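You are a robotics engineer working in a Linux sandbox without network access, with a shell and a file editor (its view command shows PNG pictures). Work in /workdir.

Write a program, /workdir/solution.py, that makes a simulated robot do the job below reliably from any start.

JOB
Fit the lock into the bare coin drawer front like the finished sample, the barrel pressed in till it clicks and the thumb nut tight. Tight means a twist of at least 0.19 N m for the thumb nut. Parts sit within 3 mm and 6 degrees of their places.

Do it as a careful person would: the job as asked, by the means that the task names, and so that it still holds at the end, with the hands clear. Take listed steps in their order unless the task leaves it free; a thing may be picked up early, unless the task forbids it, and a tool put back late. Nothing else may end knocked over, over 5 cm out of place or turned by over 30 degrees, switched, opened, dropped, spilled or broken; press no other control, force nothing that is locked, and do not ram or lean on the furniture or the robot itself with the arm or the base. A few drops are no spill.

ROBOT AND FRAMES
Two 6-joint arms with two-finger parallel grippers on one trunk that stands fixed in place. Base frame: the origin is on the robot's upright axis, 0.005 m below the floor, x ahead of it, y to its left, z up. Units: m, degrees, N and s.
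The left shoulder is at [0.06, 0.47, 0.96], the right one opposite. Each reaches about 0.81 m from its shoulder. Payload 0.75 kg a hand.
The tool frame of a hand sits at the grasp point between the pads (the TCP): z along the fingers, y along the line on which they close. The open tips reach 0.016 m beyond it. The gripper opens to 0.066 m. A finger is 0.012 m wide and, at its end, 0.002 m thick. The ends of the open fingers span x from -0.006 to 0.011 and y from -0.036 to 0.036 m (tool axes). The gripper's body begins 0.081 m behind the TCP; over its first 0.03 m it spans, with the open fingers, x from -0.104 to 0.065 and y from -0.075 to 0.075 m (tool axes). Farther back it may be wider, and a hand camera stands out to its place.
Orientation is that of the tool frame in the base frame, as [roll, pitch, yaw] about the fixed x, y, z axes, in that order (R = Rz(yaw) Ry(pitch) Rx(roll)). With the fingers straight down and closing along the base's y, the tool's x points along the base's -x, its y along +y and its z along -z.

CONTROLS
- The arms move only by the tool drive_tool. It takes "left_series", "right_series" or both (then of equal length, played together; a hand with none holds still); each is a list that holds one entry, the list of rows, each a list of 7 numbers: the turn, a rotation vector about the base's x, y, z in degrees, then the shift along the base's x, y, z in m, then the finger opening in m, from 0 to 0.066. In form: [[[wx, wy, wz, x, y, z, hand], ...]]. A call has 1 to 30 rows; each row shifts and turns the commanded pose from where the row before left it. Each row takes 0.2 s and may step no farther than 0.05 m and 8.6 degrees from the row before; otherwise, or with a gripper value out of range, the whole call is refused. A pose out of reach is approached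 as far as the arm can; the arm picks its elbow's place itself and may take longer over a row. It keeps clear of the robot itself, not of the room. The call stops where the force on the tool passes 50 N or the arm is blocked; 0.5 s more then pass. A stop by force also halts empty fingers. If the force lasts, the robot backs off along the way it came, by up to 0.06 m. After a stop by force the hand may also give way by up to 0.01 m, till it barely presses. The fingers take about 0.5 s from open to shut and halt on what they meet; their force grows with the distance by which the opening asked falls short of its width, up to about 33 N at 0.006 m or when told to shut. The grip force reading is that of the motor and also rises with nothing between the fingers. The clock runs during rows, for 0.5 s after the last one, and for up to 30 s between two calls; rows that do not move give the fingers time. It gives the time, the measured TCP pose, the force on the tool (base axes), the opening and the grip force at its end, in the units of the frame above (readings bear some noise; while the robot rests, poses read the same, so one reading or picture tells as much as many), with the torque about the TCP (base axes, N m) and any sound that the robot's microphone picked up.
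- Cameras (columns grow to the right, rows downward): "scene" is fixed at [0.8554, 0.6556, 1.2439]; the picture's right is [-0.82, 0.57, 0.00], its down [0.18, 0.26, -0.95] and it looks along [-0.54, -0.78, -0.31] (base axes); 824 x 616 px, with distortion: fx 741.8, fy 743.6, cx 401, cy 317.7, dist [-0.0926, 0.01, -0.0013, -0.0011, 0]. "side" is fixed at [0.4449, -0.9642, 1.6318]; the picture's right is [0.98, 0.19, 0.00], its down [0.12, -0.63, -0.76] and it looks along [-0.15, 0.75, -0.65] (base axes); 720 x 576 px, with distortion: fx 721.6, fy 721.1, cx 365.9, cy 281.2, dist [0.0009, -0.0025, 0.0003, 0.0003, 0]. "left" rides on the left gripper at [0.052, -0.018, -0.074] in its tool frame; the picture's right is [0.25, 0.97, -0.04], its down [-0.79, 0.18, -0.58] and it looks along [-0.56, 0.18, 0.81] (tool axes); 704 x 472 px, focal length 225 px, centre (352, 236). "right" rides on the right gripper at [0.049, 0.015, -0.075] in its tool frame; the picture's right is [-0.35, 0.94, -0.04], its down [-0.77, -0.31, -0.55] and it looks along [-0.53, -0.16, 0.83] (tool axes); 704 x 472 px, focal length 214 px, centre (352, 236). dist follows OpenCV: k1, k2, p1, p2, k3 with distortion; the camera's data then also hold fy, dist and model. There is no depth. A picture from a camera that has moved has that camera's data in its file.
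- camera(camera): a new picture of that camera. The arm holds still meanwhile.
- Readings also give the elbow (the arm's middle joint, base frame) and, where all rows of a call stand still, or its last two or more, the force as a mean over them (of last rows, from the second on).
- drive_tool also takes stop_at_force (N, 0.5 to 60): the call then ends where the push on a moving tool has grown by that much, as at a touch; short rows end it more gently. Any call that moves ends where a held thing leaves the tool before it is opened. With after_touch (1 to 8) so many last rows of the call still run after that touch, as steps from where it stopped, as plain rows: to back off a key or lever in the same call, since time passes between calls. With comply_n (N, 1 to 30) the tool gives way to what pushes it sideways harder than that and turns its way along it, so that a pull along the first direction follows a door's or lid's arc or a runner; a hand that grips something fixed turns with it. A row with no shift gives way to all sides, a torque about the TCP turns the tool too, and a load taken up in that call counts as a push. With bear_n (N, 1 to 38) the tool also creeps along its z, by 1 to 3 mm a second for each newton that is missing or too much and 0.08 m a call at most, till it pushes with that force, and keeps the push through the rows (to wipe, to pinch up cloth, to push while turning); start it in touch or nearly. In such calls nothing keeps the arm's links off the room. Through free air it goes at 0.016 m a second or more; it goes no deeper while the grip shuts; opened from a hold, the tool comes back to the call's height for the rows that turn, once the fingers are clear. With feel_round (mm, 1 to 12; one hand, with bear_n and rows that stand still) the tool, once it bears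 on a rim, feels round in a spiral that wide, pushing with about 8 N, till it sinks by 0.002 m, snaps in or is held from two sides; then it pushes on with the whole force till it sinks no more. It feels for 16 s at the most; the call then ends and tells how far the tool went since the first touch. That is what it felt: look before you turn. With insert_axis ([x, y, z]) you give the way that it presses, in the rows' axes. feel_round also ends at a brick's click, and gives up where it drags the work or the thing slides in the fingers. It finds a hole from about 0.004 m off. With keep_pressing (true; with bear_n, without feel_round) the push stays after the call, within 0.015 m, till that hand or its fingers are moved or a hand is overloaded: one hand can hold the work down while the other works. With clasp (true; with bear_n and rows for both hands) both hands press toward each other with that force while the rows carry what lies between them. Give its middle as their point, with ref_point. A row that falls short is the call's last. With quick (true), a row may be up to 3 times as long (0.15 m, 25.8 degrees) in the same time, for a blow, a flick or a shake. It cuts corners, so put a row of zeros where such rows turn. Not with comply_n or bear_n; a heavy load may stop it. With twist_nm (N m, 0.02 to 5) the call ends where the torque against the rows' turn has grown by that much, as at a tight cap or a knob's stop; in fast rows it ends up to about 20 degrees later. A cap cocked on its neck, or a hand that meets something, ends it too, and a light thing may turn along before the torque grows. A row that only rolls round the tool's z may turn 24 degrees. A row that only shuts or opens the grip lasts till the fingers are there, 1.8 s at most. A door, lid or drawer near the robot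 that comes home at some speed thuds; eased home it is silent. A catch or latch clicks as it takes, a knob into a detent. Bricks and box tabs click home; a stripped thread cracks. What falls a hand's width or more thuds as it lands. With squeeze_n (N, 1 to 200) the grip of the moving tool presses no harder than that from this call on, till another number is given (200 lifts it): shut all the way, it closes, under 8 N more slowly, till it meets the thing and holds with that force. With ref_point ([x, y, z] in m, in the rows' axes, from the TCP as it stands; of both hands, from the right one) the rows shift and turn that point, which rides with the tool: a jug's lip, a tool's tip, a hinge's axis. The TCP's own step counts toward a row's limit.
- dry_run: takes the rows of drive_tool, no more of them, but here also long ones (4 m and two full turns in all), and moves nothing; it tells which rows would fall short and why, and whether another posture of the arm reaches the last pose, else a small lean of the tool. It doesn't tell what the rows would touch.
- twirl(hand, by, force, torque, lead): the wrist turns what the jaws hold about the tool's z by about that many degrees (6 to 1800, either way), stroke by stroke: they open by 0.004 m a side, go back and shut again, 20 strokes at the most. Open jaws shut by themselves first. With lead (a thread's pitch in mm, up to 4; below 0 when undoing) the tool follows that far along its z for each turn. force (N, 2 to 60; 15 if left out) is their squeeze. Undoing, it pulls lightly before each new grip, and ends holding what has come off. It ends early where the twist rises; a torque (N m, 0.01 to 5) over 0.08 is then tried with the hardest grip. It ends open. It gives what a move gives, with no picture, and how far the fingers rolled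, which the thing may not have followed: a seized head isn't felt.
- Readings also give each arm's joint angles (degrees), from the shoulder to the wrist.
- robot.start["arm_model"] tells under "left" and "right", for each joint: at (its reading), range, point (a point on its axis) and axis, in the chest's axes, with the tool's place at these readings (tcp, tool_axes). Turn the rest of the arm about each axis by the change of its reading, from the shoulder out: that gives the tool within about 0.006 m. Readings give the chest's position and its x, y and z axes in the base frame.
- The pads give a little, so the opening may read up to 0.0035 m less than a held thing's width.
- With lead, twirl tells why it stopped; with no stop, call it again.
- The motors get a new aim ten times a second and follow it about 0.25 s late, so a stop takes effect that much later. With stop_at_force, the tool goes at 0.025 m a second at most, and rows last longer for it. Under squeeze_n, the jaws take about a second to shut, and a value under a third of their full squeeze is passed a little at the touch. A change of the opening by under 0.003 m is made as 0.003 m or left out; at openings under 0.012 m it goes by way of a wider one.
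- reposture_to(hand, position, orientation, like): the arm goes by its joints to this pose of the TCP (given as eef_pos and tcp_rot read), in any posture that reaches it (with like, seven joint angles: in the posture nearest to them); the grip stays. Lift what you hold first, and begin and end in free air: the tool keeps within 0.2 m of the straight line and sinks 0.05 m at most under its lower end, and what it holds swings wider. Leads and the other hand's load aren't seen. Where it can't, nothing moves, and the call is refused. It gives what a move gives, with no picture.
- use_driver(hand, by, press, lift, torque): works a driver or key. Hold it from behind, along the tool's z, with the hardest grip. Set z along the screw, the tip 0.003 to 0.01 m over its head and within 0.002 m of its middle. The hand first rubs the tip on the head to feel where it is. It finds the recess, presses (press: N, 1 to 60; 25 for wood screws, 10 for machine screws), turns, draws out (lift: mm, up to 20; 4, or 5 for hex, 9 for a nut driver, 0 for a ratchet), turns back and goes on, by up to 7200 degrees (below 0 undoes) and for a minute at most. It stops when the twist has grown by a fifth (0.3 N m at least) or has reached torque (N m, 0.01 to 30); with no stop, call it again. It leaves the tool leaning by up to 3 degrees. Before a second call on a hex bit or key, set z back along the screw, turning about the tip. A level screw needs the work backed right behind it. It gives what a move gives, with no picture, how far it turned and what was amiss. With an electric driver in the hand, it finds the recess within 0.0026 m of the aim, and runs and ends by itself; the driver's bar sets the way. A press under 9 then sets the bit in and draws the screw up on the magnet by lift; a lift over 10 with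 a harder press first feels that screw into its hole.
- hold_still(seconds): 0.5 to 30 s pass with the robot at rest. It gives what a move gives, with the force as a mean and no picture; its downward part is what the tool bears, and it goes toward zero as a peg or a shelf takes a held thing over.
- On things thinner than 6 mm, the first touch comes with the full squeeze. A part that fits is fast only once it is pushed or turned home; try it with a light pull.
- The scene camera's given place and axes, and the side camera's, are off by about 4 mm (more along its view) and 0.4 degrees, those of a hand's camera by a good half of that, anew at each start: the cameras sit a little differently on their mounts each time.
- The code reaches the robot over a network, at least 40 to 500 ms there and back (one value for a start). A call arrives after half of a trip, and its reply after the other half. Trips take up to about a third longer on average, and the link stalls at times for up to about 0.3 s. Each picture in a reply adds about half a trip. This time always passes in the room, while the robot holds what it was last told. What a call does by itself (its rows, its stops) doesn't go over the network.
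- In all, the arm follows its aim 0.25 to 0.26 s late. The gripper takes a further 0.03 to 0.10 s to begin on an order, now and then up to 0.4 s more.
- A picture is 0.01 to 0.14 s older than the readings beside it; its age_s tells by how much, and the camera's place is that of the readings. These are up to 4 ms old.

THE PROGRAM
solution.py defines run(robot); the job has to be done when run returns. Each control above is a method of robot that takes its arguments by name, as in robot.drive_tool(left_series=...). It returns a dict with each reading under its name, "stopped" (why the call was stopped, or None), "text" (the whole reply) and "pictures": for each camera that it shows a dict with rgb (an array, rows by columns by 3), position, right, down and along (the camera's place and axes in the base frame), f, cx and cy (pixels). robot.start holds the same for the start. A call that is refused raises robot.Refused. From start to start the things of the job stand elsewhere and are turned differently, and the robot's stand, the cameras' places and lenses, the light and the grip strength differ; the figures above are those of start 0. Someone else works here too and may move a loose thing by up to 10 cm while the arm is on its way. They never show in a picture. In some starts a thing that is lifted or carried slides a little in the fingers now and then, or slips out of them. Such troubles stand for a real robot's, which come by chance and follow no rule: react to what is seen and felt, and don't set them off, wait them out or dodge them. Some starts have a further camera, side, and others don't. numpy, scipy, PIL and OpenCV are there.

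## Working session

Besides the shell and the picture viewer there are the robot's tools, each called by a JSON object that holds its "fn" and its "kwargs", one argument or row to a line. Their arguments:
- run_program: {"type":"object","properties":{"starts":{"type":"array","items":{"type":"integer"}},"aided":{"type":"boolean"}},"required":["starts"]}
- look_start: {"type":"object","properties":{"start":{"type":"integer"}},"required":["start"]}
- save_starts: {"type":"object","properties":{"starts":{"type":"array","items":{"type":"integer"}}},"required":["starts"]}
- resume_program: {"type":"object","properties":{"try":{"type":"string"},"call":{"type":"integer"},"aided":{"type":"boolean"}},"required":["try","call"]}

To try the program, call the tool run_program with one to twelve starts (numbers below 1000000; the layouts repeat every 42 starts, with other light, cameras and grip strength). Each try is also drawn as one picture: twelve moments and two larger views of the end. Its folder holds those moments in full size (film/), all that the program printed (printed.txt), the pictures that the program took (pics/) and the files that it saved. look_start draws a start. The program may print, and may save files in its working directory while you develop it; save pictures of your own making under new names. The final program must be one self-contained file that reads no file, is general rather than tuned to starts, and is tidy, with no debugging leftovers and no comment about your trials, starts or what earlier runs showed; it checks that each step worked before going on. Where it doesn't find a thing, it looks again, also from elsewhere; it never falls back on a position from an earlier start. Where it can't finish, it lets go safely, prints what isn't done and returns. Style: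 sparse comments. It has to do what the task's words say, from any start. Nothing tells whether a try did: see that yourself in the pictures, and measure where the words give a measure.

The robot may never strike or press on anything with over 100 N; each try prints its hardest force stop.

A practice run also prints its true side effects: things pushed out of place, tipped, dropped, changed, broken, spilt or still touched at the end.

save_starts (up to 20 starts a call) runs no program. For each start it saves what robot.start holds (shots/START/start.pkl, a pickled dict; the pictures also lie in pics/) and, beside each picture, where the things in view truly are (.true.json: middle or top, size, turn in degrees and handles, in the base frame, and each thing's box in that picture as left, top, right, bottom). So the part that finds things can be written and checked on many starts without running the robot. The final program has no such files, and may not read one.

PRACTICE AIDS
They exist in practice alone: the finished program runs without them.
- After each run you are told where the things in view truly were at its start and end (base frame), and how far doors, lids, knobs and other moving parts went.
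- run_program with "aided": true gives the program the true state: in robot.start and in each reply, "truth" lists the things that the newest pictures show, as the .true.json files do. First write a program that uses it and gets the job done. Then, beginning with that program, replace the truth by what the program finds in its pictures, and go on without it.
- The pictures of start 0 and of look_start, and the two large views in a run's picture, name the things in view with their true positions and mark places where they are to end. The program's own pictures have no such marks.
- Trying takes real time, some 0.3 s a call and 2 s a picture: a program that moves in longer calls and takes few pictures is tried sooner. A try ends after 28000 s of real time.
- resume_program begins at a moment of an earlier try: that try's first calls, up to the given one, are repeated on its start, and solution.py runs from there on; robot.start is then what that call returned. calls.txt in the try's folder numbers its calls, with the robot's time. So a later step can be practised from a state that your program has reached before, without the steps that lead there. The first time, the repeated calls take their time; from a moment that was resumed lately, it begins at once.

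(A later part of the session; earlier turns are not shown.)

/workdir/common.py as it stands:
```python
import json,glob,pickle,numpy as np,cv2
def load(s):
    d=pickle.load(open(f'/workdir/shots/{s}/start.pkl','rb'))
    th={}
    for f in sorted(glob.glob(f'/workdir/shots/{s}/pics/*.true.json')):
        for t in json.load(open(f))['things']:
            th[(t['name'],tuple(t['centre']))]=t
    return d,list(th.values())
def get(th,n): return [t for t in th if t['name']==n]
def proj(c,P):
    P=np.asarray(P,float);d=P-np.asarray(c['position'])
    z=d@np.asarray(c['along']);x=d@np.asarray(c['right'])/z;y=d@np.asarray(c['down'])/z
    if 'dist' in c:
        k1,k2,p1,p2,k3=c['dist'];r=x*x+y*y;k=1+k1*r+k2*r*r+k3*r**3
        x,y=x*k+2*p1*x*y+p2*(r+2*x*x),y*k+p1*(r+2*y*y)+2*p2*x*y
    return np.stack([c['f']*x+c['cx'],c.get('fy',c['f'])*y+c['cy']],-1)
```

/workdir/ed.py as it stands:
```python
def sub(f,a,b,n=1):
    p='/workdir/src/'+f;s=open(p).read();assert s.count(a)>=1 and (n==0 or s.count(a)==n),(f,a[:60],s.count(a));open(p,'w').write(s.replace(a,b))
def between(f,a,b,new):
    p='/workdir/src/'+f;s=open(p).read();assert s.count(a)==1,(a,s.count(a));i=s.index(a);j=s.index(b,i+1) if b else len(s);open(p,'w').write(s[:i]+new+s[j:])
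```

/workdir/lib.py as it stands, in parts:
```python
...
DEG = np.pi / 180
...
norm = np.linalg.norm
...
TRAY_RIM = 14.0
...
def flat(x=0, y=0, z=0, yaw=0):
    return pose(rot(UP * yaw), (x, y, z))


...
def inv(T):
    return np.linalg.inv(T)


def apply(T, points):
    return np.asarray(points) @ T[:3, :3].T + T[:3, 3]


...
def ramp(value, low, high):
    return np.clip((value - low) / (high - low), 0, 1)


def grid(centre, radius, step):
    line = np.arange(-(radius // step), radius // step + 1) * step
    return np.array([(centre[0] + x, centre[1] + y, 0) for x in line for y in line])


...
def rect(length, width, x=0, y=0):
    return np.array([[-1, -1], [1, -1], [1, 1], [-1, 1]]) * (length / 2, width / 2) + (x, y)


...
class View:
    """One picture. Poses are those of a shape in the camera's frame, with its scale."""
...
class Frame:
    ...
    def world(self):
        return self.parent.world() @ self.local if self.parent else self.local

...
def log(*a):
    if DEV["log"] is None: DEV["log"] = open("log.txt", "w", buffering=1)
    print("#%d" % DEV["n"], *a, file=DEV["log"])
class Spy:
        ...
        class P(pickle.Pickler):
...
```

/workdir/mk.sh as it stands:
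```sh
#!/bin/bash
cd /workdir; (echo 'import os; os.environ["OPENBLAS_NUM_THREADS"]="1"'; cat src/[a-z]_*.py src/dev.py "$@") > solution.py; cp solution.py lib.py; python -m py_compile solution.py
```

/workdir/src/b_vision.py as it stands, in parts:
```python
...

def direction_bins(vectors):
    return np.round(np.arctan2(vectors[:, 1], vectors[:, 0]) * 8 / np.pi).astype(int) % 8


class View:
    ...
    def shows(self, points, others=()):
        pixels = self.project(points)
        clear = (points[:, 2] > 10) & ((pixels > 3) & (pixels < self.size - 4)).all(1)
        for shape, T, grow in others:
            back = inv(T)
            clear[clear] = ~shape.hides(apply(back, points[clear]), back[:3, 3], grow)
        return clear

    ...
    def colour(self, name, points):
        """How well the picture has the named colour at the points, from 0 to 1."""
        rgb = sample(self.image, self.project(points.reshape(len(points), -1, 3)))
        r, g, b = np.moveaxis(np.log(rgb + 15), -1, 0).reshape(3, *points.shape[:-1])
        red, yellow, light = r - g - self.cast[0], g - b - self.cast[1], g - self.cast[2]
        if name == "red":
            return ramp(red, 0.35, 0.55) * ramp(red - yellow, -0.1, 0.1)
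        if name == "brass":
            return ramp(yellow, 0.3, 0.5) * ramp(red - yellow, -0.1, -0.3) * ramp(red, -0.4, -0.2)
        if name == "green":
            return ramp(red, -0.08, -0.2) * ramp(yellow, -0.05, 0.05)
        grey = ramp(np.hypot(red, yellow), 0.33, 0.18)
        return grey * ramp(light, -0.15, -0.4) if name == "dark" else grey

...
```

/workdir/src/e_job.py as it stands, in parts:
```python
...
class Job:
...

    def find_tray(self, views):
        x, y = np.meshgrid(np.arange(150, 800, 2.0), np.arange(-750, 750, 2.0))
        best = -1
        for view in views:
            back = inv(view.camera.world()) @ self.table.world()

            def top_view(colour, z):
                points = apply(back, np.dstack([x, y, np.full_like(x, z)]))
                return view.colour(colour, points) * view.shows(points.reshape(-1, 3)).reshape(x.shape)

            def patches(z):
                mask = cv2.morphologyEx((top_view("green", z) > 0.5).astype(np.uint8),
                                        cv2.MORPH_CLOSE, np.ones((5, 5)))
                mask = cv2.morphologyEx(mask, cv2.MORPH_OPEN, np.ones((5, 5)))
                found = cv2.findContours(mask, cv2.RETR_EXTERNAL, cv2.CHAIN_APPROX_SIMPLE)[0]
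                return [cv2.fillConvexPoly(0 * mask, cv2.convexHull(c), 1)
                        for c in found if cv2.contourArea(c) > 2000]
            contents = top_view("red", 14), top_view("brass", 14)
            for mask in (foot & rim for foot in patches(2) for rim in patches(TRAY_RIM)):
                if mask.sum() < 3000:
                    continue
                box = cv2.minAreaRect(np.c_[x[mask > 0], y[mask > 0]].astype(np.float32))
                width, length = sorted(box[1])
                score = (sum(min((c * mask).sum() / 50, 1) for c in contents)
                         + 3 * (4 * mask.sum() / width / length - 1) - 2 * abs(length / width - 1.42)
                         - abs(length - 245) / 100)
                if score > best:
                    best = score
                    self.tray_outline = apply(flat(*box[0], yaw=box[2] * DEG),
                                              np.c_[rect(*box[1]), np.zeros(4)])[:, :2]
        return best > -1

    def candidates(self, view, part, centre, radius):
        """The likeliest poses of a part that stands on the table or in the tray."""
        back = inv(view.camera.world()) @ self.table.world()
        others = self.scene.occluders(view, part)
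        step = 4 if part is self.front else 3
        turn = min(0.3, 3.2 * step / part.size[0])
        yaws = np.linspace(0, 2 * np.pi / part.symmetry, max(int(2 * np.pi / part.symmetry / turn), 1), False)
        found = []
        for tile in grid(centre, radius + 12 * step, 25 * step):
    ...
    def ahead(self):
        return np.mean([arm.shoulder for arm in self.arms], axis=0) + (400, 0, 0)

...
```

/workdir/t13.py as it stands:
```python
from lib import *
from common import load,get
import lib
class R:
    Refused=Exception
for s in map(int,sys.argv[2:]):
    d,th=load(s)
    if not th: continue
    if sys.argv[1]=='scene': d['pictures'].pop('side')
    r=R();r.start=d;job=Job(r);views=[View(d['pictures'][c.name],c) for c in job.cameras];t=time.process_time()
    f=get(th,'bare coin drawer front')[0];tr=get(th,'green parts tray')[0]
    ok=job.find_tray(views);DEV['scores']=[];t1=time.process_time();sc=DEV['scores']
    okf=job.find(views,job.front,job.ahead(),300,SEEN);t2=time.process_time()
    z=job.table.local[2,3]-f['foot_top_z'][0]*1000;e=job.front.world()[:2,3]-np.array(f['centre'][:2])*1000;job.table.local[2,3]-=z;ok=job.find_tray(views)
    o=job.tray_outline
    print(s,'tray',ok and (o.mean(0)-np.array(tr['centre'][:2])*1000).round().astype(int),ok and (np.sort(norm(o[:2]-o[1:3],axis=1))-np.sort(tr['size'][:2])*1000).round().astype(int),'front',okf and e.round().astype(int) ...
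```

View /workdir/tmp/a.png

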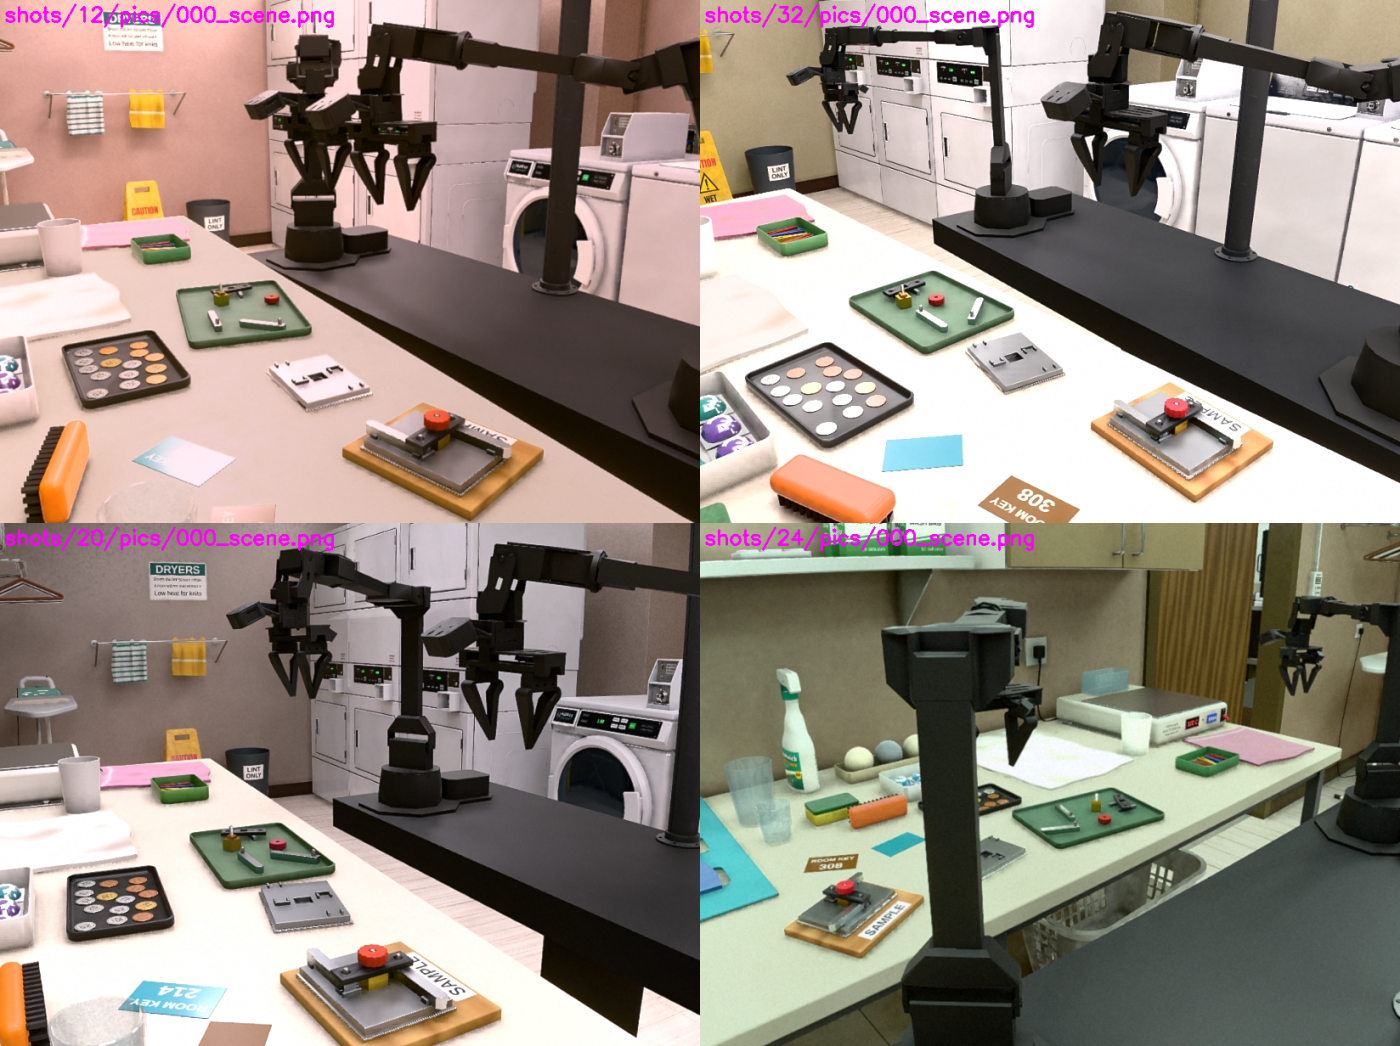

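```bash
cd /workdir; cat > t14.py <<'E'
from lib import *
from common import load,get,proj
for s in range(46):
    d,th=load(s)
    if not th: continue
    tr=get(th,'green parts tray')[0];out=[]
    for cam in ('scene','side'):
        if cam not in d['pictures']: continue
        c=d['pictures'][cam];P=grid(np.array(tr['centre'][:2])*1000,60,8)/1000;P[:,2]=tr['foot_top_z'][0]+.004
        u=proj(c,P).astype(int);ok=(u>=0).all(1)&(u[:,0]<c['rgb'].shape[1])&(u[:,1]<c['rgb'].shape[0]);u=u[ok]
        if not len(u): continue
        r,g,b=np.median(np.log(c['rgb'][u[:,1],u[:,0]]+15.),0);v=View(c,None)
        out.append('%5.2f %5.2f cast %5.2f %5.2f'%(r-g,g-b,*v.cast[:2]))
    print(s,' | '.join(out),(np.array(tr['size'])*1000).round())
E
python t14.py
```

```text
0 -0.11  0.16 cast -0.02 -0.08 | -0.21  0.18 cast -0.03 -0.03 [227.0 172.0  14.0]
1 -0.24  0.18 cast -0.04 -0.04 | -0.14  0.18 cast  0.05 -0.03 [258.0 163.0  13.0]
2 -0.28  0.12 cast -0.05 -0.08 | -0.13  0.10 cast -0.02 -0.08 [226.0 165.0  14.0]
4 -0.23  0.14 cast -0.02 -0.05 | -0.31  0.31 cast -0.03  0.06 [252.0 164.0  13.0]
5 -0.14  0.17 cast -0.02 -0.07 | -0.15  0.20 cast -0.02 -0.08 [260.0 181.0  14.0]
6 -0.23  0.19 cast -0.02 -0.08 | -0.09  0.18 cast  0.05 -0.08 [232.0 166.0  13.0]
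7 -0.18  0.15 cast -0.03 -0.01 | -0.18  0.17 cast  0.00 -0.01 [252.0 164.0  15.0]
8 -0.19  0.13 cast  0.00 -0.07 | -0.21  0.20 cast -0.01 -0.03 [228.0 162.0  13.0]
9 -0.14  0.12 cast  0.02 -0.07 | -0.28  0.22 cast -0.02 -0.07 [231.0 179.0  15.0]
11 -0.33  0.04 cast -0.02 -0.08 | -0.27  0.24 cast -0.02 -0.08 [236.0 157.0  14.0]
12 -0.02  0.12 cast  0.08 -0.08 | -0.14  0.28 cast  0.07  0.06 [259.0 177.0  13.0]
13 -0.18  0.11 cast -0.02 -0.06 | -0.22  0.17 cast  0.07 -0.04 [258.0 171.0  14.0]
14 -0.29  0.25 cast -0.08 -0.01 | -0.21  0.26 cast  0.05  0.04 [225.0 157.0  14.0]
15 -0.20  0.16 cast -0.00 -0.02 | -0.24  0.16 cast -0.00 -0.05 [253.0 166.0  14.0]
16 -0.21  0.19 cast  0.01 -0.01 | -0.29  0.26 cast -0.05  0.06 [246.0 178.0  14.0]
18 -0.26  0.19 cast -0.02 -0.07 | -0.26  0.21 cast  0.01 -0.05 [259.0 181.0  14.0]
19 -0.13  0.19 cast -0.03 -0.01 | -0.28  0.25 cast -0.02 -0.04 [242.0 161.0  13.0]
20 -0.09  0.14 cast -0.02 -0.07 | -0.26  0.26 cast -0.04  0.01 [251.0 160.0  14.0]
21 -0.17  0.09 cast -0.02 -0.07 | -0.24  0.15 cast -0.02 -0.08 [236.0 168.0  15.0]
22 -0.20  0.21 cast -0.02 -0.06 | -0.20  0.29 cast -0.01  0.04 [249.0 162.0  15.0]
23 -0.26  0.21 cast -0.04 -0.02 | -0.28  0.23 cast  0.00 -0.03 [222.0 161.0  13.0]
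24 -0.29  0.23 cast -0.08  0.04 | -0.17  0.16 cast  0.02 -0.05 [254.0 176.0  14.0]
26 -0.16  0.15 cast -0.02 -0.05 | -0.30  0.25 cast -0.00 -0.01 [249.0 184.0  14.0]
27 -0.09  0.16 cast  0.07 -0.02 | -0.08  0.17 cast  0.08 -0.04 [224.0 168.0  14.0]
28 -0.15  0.15 cast  0.08 -0.07 | -0.24  0.24 cast  0.02  0.01 [237.0 182.0  14.0]
29 -0.19  0.14 cast  0.03 -0.05 | -0.26  0.17 cast  0.04 -0.06 [238.0 159.0  15.0]
30 -0.24  0.26 cast  0.03 -0.00 | -0.23  0.22 cast  0.02 -0.04 [260.0 170.0  14.0]
31 -0.14  0.15 cast  0.00  0.00 | -0.20  0.12 cast -0.02 -0.08 [226.0 174.0  15.0]
32 -0.13  0.16 cast -0.02 -0.08 | -0.15  0.10 cast -0.02 -0.08 [226.0 173.0  15.0]
33 -0.25  0.23 cast -0.02 -0.03 | -0.26  0.16 cast -0.00 -0.08 [230.0 158.0  14.0]
34 -0.20  0.14 cast -0.01 -0.08 | -0.20  0.22 cast  0.04  0.01 [246.0 157.0  15.0]
35 -0.18  0.22 cast  0.00 -0.04 | -0.22  0.16 cast  0.01 -0.08 [236.0 160.0  14.0]
36 -0.26  0.16 cast -0.08 -0.03 | -0.28  0.25 cast -0.02  0.02 [231.0 180.0  14.0]
37 -0.26  0.21 cast -0.02 -0.08 | -0.34  0.24 cast -0.02 -0.08 [234.0 182.0  13.0]
38 -0.22  0.15 cast -0.02 -0.08 | -0.23  0.15 cast -0.02 -0.08 [238.0 175.0  14.0]
39 -0.24  0.19 cast -0.02 -0.08 | -0.19  0.13 cast -0.05 -0.05 [252.0 184.0  14.0]
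40 -0.18  0.18 cast -0.03  0.02 | -0.26  0.20 cast  0.00 -0.05 [223.0 173.0  15.0]
41 -0.21  0.20 cast -0.01  0.01 | -0.15  0.15 cast  0.02 -0.04 [254.0 165.0  15.0]
42 -0.08  0.12 cast -0.02 -0.05 | -0.14  0.20 cast  0.03 -0.05 [227.0 172.0  14.0]
43 -0.14  0.21 cast -0.02 -0.06 | -0.31  0.19 cast -0.07 -0.08 [258.0 163.0  13.0]
44 -0.30  0.18 cast -0.08 -0.03 | -0.36  0.24 cast -0.04 -0.07 [226.0 165.0  14.0]
```

```bash
cd /workdir; python - <<'E'
from ed import *
sub('b_vision.py','return ramp(red, -0.08, -0.2) * ramp(yellow, -0.05, 0.05)','return ramp(red, 0, -0.2) * ramp(yellow, -0.05, 0.05)')
between('e_job.py','    def find_tray(self, views):','    def candidates(','''    def find_tray(self, views):
        """The tray is the green rectangle with something red and something brass in it."""
        x, y = np.meshgrid(np.arange(150, 800, 2.0), np.arange(-750, 750, 2.0))
        best = 0
        for view in views:
            back = inv(view.camera.world()) @ self.table.world()

            def top_view(colour, z):
                points = apply(back, np.dstack([x, y, np.full_like(x, z)]))
                return view.colour(colour, points) * view.shows(points.reshape(-1, 3)).reshape(x.shape)
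            contents = top_view("red", 14), top_view("brass", 14)
            foot, rim = top_view("green", 2), top_view("green", TRAY_RIM)
            masks = (a & b for level in (0.15, 0.3, 0.6) for a in patches(foot > level) for b in patches(rim > level))
            for mask in masks:
                if mask.sum() < 5000:
                    continue
                box = cv2.minAreaRect(np.c_[x[mask > 0], y[mask > 0]].astype(np.float32))
                width, length = sorted(box[1])
                score = (sum(min((c * mask).sum() / 50, 1) for c in contents)
                         + 3 * (4 * mask.sum() / width / length - 1) - abs(length / width - 1.42)
                         - abs(length - 245) / 100)
                if score > best:
                    best = score
                    self.tray_outline = apply(flat(*box[0], yaw=box[2] * DEG),
                                              np.c_[rect(*box[1]), np.zeros(4)])[:, :2]
        return best > 0

''')
sub('b_vision.py','def direction_bins(','''def patches(mask):
    """The convex hulls of the large patches in a mask."""
    mask = cv2.morphologyEx(mask.astype(np.uint8), cv2.MORPH_OPEN, np.ones((7, 7)))
    found = cv2.findContours(mask, cv2.RETR_EXTERNAL, cv2.CHAIN_APPROX_SIMPLE)[0]
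    return [cv2.fillConvexPoly(0 * mask, cv2.convexHull(c), 1) for c in found if cv2.contourArea(c) > 2000]


def direction_bins(''')
E
./mk.sh; python t13.py scene $(seq 0 44) | cut -c1-90
```

```text
0 tray [  23 -500] [-60 -35] front [1 2] z-2 k-0.01 [57 31 25 26 26 23] 0.1 2.4
1 tray [-2 -1] [-1 -5] front [-1  5] z4 k-0.01 [57 26 29 32 20 29] 0.1 2.5
2 tray [ 4 -1] [ 4 14] front [  3 -12] z-6 k0.00 [54 26 29 18 13 18] 0.1 2.5
4 tray [-2  0] [-2 -5] front [-3 13] z9 k-0.01 [45 25 29 28 22 20] 0.1 2.6
5 tray [-6 -6] [-3 -4] front [0 5] z8 k-0.02 [37 49 28 25 22 27] 0.1 2.5
6 tray [6 6] [0 1] front [ 1 -7] z-10 k-0.01 [60 32 26 32 29 19] 0.1 2.5
7 tray [-1 -9] [ 0 -3] front [-5  6] z6 k0.01 [41 25 27 26 22 32] 0.1 2.7
8 tray [ -3 -23] [3 6] front [ 4 -2] z10 k-0.01 [29 30 57 27 28 28] 0.1 2.9
9 tray [-8  1] [3 4] front [-9 -4] z-5 k0.00 [47 32 11  9 17 12] 0.1 2.7
11 tray [12  0] [2 4] front [12 -4] z-4 k0.04 [57 27 37 30 58 29] 0.1 2.9
12 tray [ 9 -1] [-2 -7] front [ -6 -25] z-13 k0.03 [52 17 31 16 17 13] 0.1 2.8
13 tray [ 3 19] [ -4 -15] front [0 2] z-6 k-0.01 [53 25 38 23 34 25] 0.1 2.8
14 tray [-1  4] [3 7] front [ -6 -14] z-8 k-0.00 [30 53 46 32 26 12] 0.1 2.9
15 tray [-1  3] [-3 -3] front [-5 -1] z-3 k0.00 [29 58 32 19 25 22] 0.1 2.7
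16 tray [  0 -15] [3 3] front [  0 -11] z-1 k0.01 [57 31 33 32 27 25] 0.1 2.7
18 tray [ 0 -6] [ 0 -1] front [ -7 -24] z-11 k0.03 [32 51 13 23  9 26] 0.1 3.0
19 tray [2 9] [-2 -3] front [ 6 22] z8 k-0.04 [30 58 24 21 20 17] 0.1 2.7
20 tray [ 9 23] [ -6 -14] front [ 6 13] z-1 k-0.01 [52 31 31 21 12 28] 0.1 2.7
21 tray [-5  1] [-1  0] front [-4  1] z-0 k-0.01 [42 28 19 28 21 29] 0.1 2.7
22 tray [-10 -14] [ 0 -1] front [-16 -19] z-6 k0.03 [30 46 28 15 17 45] 0.1 2.6
23 tray [-2 -2] [4 5] front [ -2 -19] z-10 k0.02 [38 33 55 35 32 26] 0.1 2.7
24 tray [-8  9] [-5 -5] front False z5 k0.06 [22 21 23 23 23 21] 0.1 2.5
26 tray [7 2] [-1 -4] front [ 6 -2] z-1 k-0.01 [52 18 16 10 33 29] 0.1 2.6
27 tray [10 -1] [0 2] front [ -8 -18] z-12 k0.03 [48 23 22 23 21 24] 0.1 2.5
28 tray [ 5 -5] [4 3] front [  3 -13] z4 k-0.01 [55 33 27 31 30 25] 0.1 2.4
29 tray [ -5 -13] [0 5] front [ -5 -17] z-6 k0.01 [60 24 27 25 24 22] 0.1 2.5
30 tray [-3 -6] [-1 -3] front [ -6 -10] z-4 k0.00 [28 57 26 19 17 27] 0.1 2.5
31 tray [6 2] [2 4] front [ 3 -2] z-1 k-0.01 [46 27 27 45 23 19] 0.1 2.6
32 tray [3 2] [-3 -4] front [-1 -5] z-5 k-0.01 [58 25 19 26 20 25] 0.1 2.6
33 tray [-7  8] [3 2] front [-10 -10] z-9 k0.00 [29 50 18 12 25 16] 0.1 2.5
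34 tray [ 0 10] [-3 -5] front [-4  0] z-4 k-0.03 [45 28 18 12 17 28] 0.1 2.6
35 tray [6 1] [3 4] front [ 1 -9] z-8 k0.00 [54 31 28 32 26 29] 0.1 2.8
36 tray [ 8 12] [2 0] front [10 18] z8 k-0.03 [27 27 48 47 25 27] 0.1 2.6
37 tray [12  5] [ 2 -2] front [  6 -15] z-12 k0.00 [62 30 33 46 28 33] 0.1 2.7
38 tray [-1 13] [ 0 -2] front [-6 -1] z-5 k-0.01 [60 25 59 16 13 15] 0.1 2.6
39 tray [0 6] [-4 -1] front [-21 -17] z-14 k0.03 [24 62 17 22 17 17] 0.1 2.5
40 tray [12  4] [-1  3] front [  3 -18] z-9 k0.02 [13 51 14 19 16 16] 0.1 2.7
41 tray [  0 -15] [2 5] front [  1 -14] z-4 k0.01 [60 26 56 29 35 26] 0.1 2.5
42 tray [ 4 11] [-1 -1] front [3 4] z-2 k-0.01 [56 27 25 25 31 21] 0.1 2.6
43 tray [-9  6] [ -6 -15] front [-12  13] z5 k0.00 [45 31 28 28 25 34] 0.1 2.7
44 tray [  2 -23] [ 6 15] front [  1 -14] z-1 k0.02 [31 54 33 19 17 29] 0.1 2.6
```

View /workdir/shots/0/pics/000_scene.png

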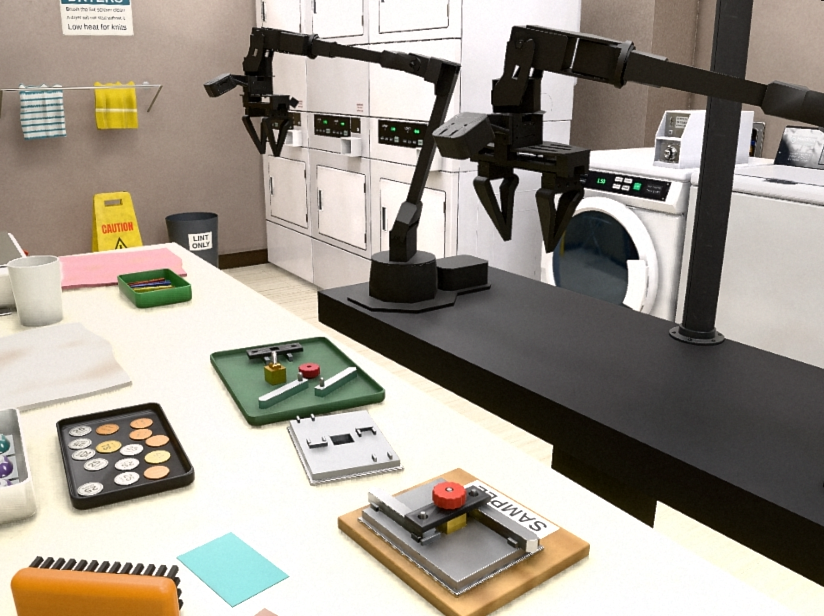

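```bash
cd /workdir; python - <<'E'
from ed import *
sub('b_vision.py','''    mask = cv2.morphologyEx(mask.astype(np.uint8), cv2.MORPH_OPEN, np.ones((7, 7)))
''','''    mask = cv2.medianBlur(mask.astype(np.uint8), 5)
''')
sub('e_job.py','''                         - abs(length - 245) / 100)''','''                         - abs(length - 245) / 80 - norm(box[0] - self.ahead()[:2]) / 700)''')
E
./mk.sh; sed -i 's/^    okf=job.find(/    okf=os.environ.get("NF") is None and job.find(/' t13.py; NF=1 python t13.py scene $(seq 0 44) | cut -d f -f1 | tr '\n' ' '; echo; NF=1 python t13.py both $(seq 0 44) | cut -d f -f1 | tr '\n' ' '
```

```text
0 tray [0 0] [-1  1]  1 tray [-2  4] [-1 -7]  2 tray [ 3 14] [1 9]  4 tray [-2  3] [-2 -7]  5 tray [-5 -6] [-3 -4]  6 tray [ 8 12] [-1 -1]  7 tray [-2 -5] [-1 -4]  8 tray [ -5 -29] [4 8]  9 tray [ 1 14] [-1 -1]  11 tray [ 8 23] [10 14]  12 tray [10 -1] [-2 -6]  13 tray [ 2 22] [ -3 -12]  14 tray [ 4 13] [2 8]  15 tray [3 8] [-4 -5]  16 tray [  1 -18] [3 5]  18 tray [1 1] [-1 -5]  19 tray [0 1] [-1  1]  20 tray [11 26] [ -6 -14]  21 tray [-4  1] [0 3]  22 tray [-12 -17] [1 1]  23 tray [-2  7] [3 2]  24 tray [-8  9] [-5 -5]  26 tray [ 7 -4] [-3 -6]  27 tray [ 9 -1] [0 2]  28 tray [ 4 -8] [3 1]  29 tray [-1 -4] [-2  2]  30 tray [-3 -5] [-2 -3]  31 tray [7 2] [2 5]  32 tray [4 2] [-4 -2]  33 tray [-7 10] [3 2]  34 tray [-3  3] [-2 -2]  35 tray [6 7] [2 2]  36 tray [7 8] [2 3]  37 tray [14 16] [ 0 -3]  38 tray [ 0 13] [-1  0]  39 tray [1 7] [-4 -2]  40 tray [13  6] [-1  3]  41 tray [  0 -12] [1 4]  42 tray [  4 -10] [ 3 10]  43 tray [-12  21] [ -6 -14]  44 tray [  3 -13] [ 4 11]  
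0 tray [0 0] [-1  1]  1 tray [-2  4] [-1 -7]  2 tray [ 3 14] [1 9]  4 tray [-2  3] [-2 -7]  5 tray [0 4] [-6 -5]  6 tray [4 1] [0 0]  7 tray [-2 -5] [-1 -4]  8 tray [ -5 -29] [4 8]  9 tray [-1 -4] [4 4]  11 tray [3 5] [1 1]  12 tray [10 -1] [-2 -6]  13 tray [ 2 22] [ -3 -12]  14 tray [3 1] [4 4]  15 tray [3 8] [-4 -5]  16 tray [-2  5] [-2 -1]  18 tray [1 1] [-1 -5]  19 tray [2 1] [3 3]  20 tray [ 5 -1] [-2 -2]  21 tray [ 0 -5] [1 2]  22 tray [-4  2] [-4 -2]  23 tray [-1  0] [3 3]  24 tray [0 5] [-1 -5]  26 tray [ 7 -4] [-3 -6]  27 tray [ 9 -1] [0 2]  28 tray [4 3] [7 6]  29 tray [-2 -3] [2 4]  30 tray [-6 -2] [-1 -3]  31 tray [7 2] [2 5]  32 tray [4 2] [-4 -2]  33 tray [-2  5] [1 1]  34 tray [6 0] [ 0 -1]  35 tray [ 2 -2] [2 2]  36 tray [-4  1] [4 4]  37 tray [ 1 -3] [4 6]  38 tray [ 2 -1] [1 1]  39 tray [1 9] [-4 -7]  40 tray [13  6] [-1  3]  41 tray [-4  0] [-2 -3]  42 tray [  4 -10] [ 3 10]  43 tray [-12  21] [ -6 -14]  44 tray [  3 -13] [ 4 11]  
```

{"fn": "run_program", "kwargs": {
  "starts": [14,5]
}}

```text
start 14: the program ran to its end; ended at 1090 s after 963 calls; force stops 0; side effects: cl bolt1 on the floor; cl bolt1 was dropped, not set down; picture: runs/016_start14/film.png
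truly, at the start (base frame, m): bare coin drawer front middle [0.426, -0.097, 0.868], turned -94.0 degrees; locking bar middle [0.361, -0.23, 0.874], turned 99.0 degrees; locking bar middle [0.409, -0.221, 0.874], turned 89.0 degrees; lock cam middle [0.384, -0.362, 0.875], turned -60.0 degrees; lock barrel middle [0.417, -0.303, 0.883], turned -20.0 degrees; thumb nut middle [0.338, -0.312, 0.871], turned -113.0 degrees; green parts tray middle [0.391, -0.292, 0.867], turned -95.0 degrees; lock sample middle [0.426, 0.202, 0.887], turned -117.0 degrees; laundry token middle [0.579, -0.246, 0.866], turned 95.0 degrees; laundry token middle [0.588, -0.216, 0.866], turned -119.0 degrees; laundry token middle [0.576, -0.188, 0.866], turned 101.0 degrees; laundry token middle [0.62, -0.253, 0.866], turned -50.0 degrees; dollar coin middle [0.588, -0.147, 0.866], turned 116.0 degrees; quarter coin middle [0.609, -0.181, 0.866], turned 131.0 degrees; dollar coin middle [0.63, -0.204, 0.866], turned -87.0 degrees; coin tray middle [0.621, -0.182, 0.868], turned 85.0 degrees
truly, at the end (base frame, m): bare coin drawer front middle [0.401, -0.114, 0.868], turned 1.0 degrees; locking bar middle [0.373, -0.14, 0.882], turned -179.0 degrees; locking bar middle [0.323, -0.482, 0.006], turned 174.0 degrees; lock cam middle [0.401, -0.114, 0.885], turned 1.0 degrees; lock barrel middle [0.401, -0.114, 0.883], turned 1.0 degrees; thumb nut middle [0.401, -0.114, 0.9], turned 143.0 degrees; green parts tray middle [0.398, -0.294, 0.867], turned -96.0 degrees; dollar coin middle [0.588, -0.147, 0.866], turned 116.0 degrees; laundry token middle [0.576, -0.188, 0.866], turned 101.0 degrees; laundry token middle [0.599, -0.112, 0.866], turned 173.0 degrees; laundry token middle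 [0.588, -0.216, 0.866], turned -119.0 degrees; quarter coin middle [0.609, -0.181, 0.866], turned 131.0 degrees; laundry token middle [0.579, -0.246, 0.866], turned 95.0 degrees; quarter coin middle [0.622, -0.149, 0.866], turned 8.0 degrees; quarter coin middle [0.631, -0.116, 0.866], turned 93.0 degrees; coin tray middle [0.621, -0.182, 0.868], turned 85.0 degrees

start 5: the program ran to its end; ended at 93 s after 61 calls; force stops 0; side effects: cl barrel is still touched; picture: runs/016_start5/film.png
truly, at the start (base frame, m): bare coin drawer front middle [0.489, 0.116, 0.859], turned -92.0 degrees; locking bar middle [0.472, -0.132, 0.865], turned -21.0 degrees; locking bar middle [0.524, -0.095, 0.865], turned 103.0 degrees; lock cam middle [0.515, -0.262, 0.866], turned -116.0 degrees; lock barrel middle [0.533, -0.198, 0.875], turned 32.0 degrees; thumb nut middle [0.475, -0.181, 0.862], turned -61.0 degrees; lock sample middle [0.481, 0.285, 0.879], turned -96.0 degrees; green parts tray middle [0.498, -0.175, 0.858], turned -83.0 degrees
truly, at the end (base frame, m): bare coin drawer front middle [0.546, 0.054, 0.859], turned -92.0 degrees; locking bar middle [0.472, -0.132, 0.865], turned -21.0 degrees; locking bar middle [0.524, -0.095, 0.865], turned 103.0 degrees; lock cam middle [0.515, -0.262, 0.866], turned -116.0 degrees; lock barrel middle [0.488, 0.117, 0.938], turned 88.0 degrees; thumb nut middle [0.475, -0.181, 0.862], turned -61.0 degrees; room key card middle [0.646, 0.127, 0.851], turned 73.0 degrees; lock sample middle [0.481, 0.285, 0.879], turned -96.0 degrees; laundry token middle [0.688, -0.002, 0.856], turned -178.0 degrees; dollar coin middle [0.683, -0.036, 0.856], turned 125.0 degrees; quarter coin middle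 [0.716, -0.002, 0.856], turned 103.0 degrees; room key card middle [0.725, 0.238, 0.851], turned -86.0 degrees; quarter coin middle [0.713, -0.033, 0.856], turned 18.0 degrees; lint brush middle [0.762, 0.133, 0.867], turned 105.0 degrees; laundry token middle [0.679, -0.075, 0.856], turned 110.0 degrees; quarter coin middle [0.706, -0.065, 0.856], turned 140.0 degrees
Not finished: no arm can bring the barrel to its place
```

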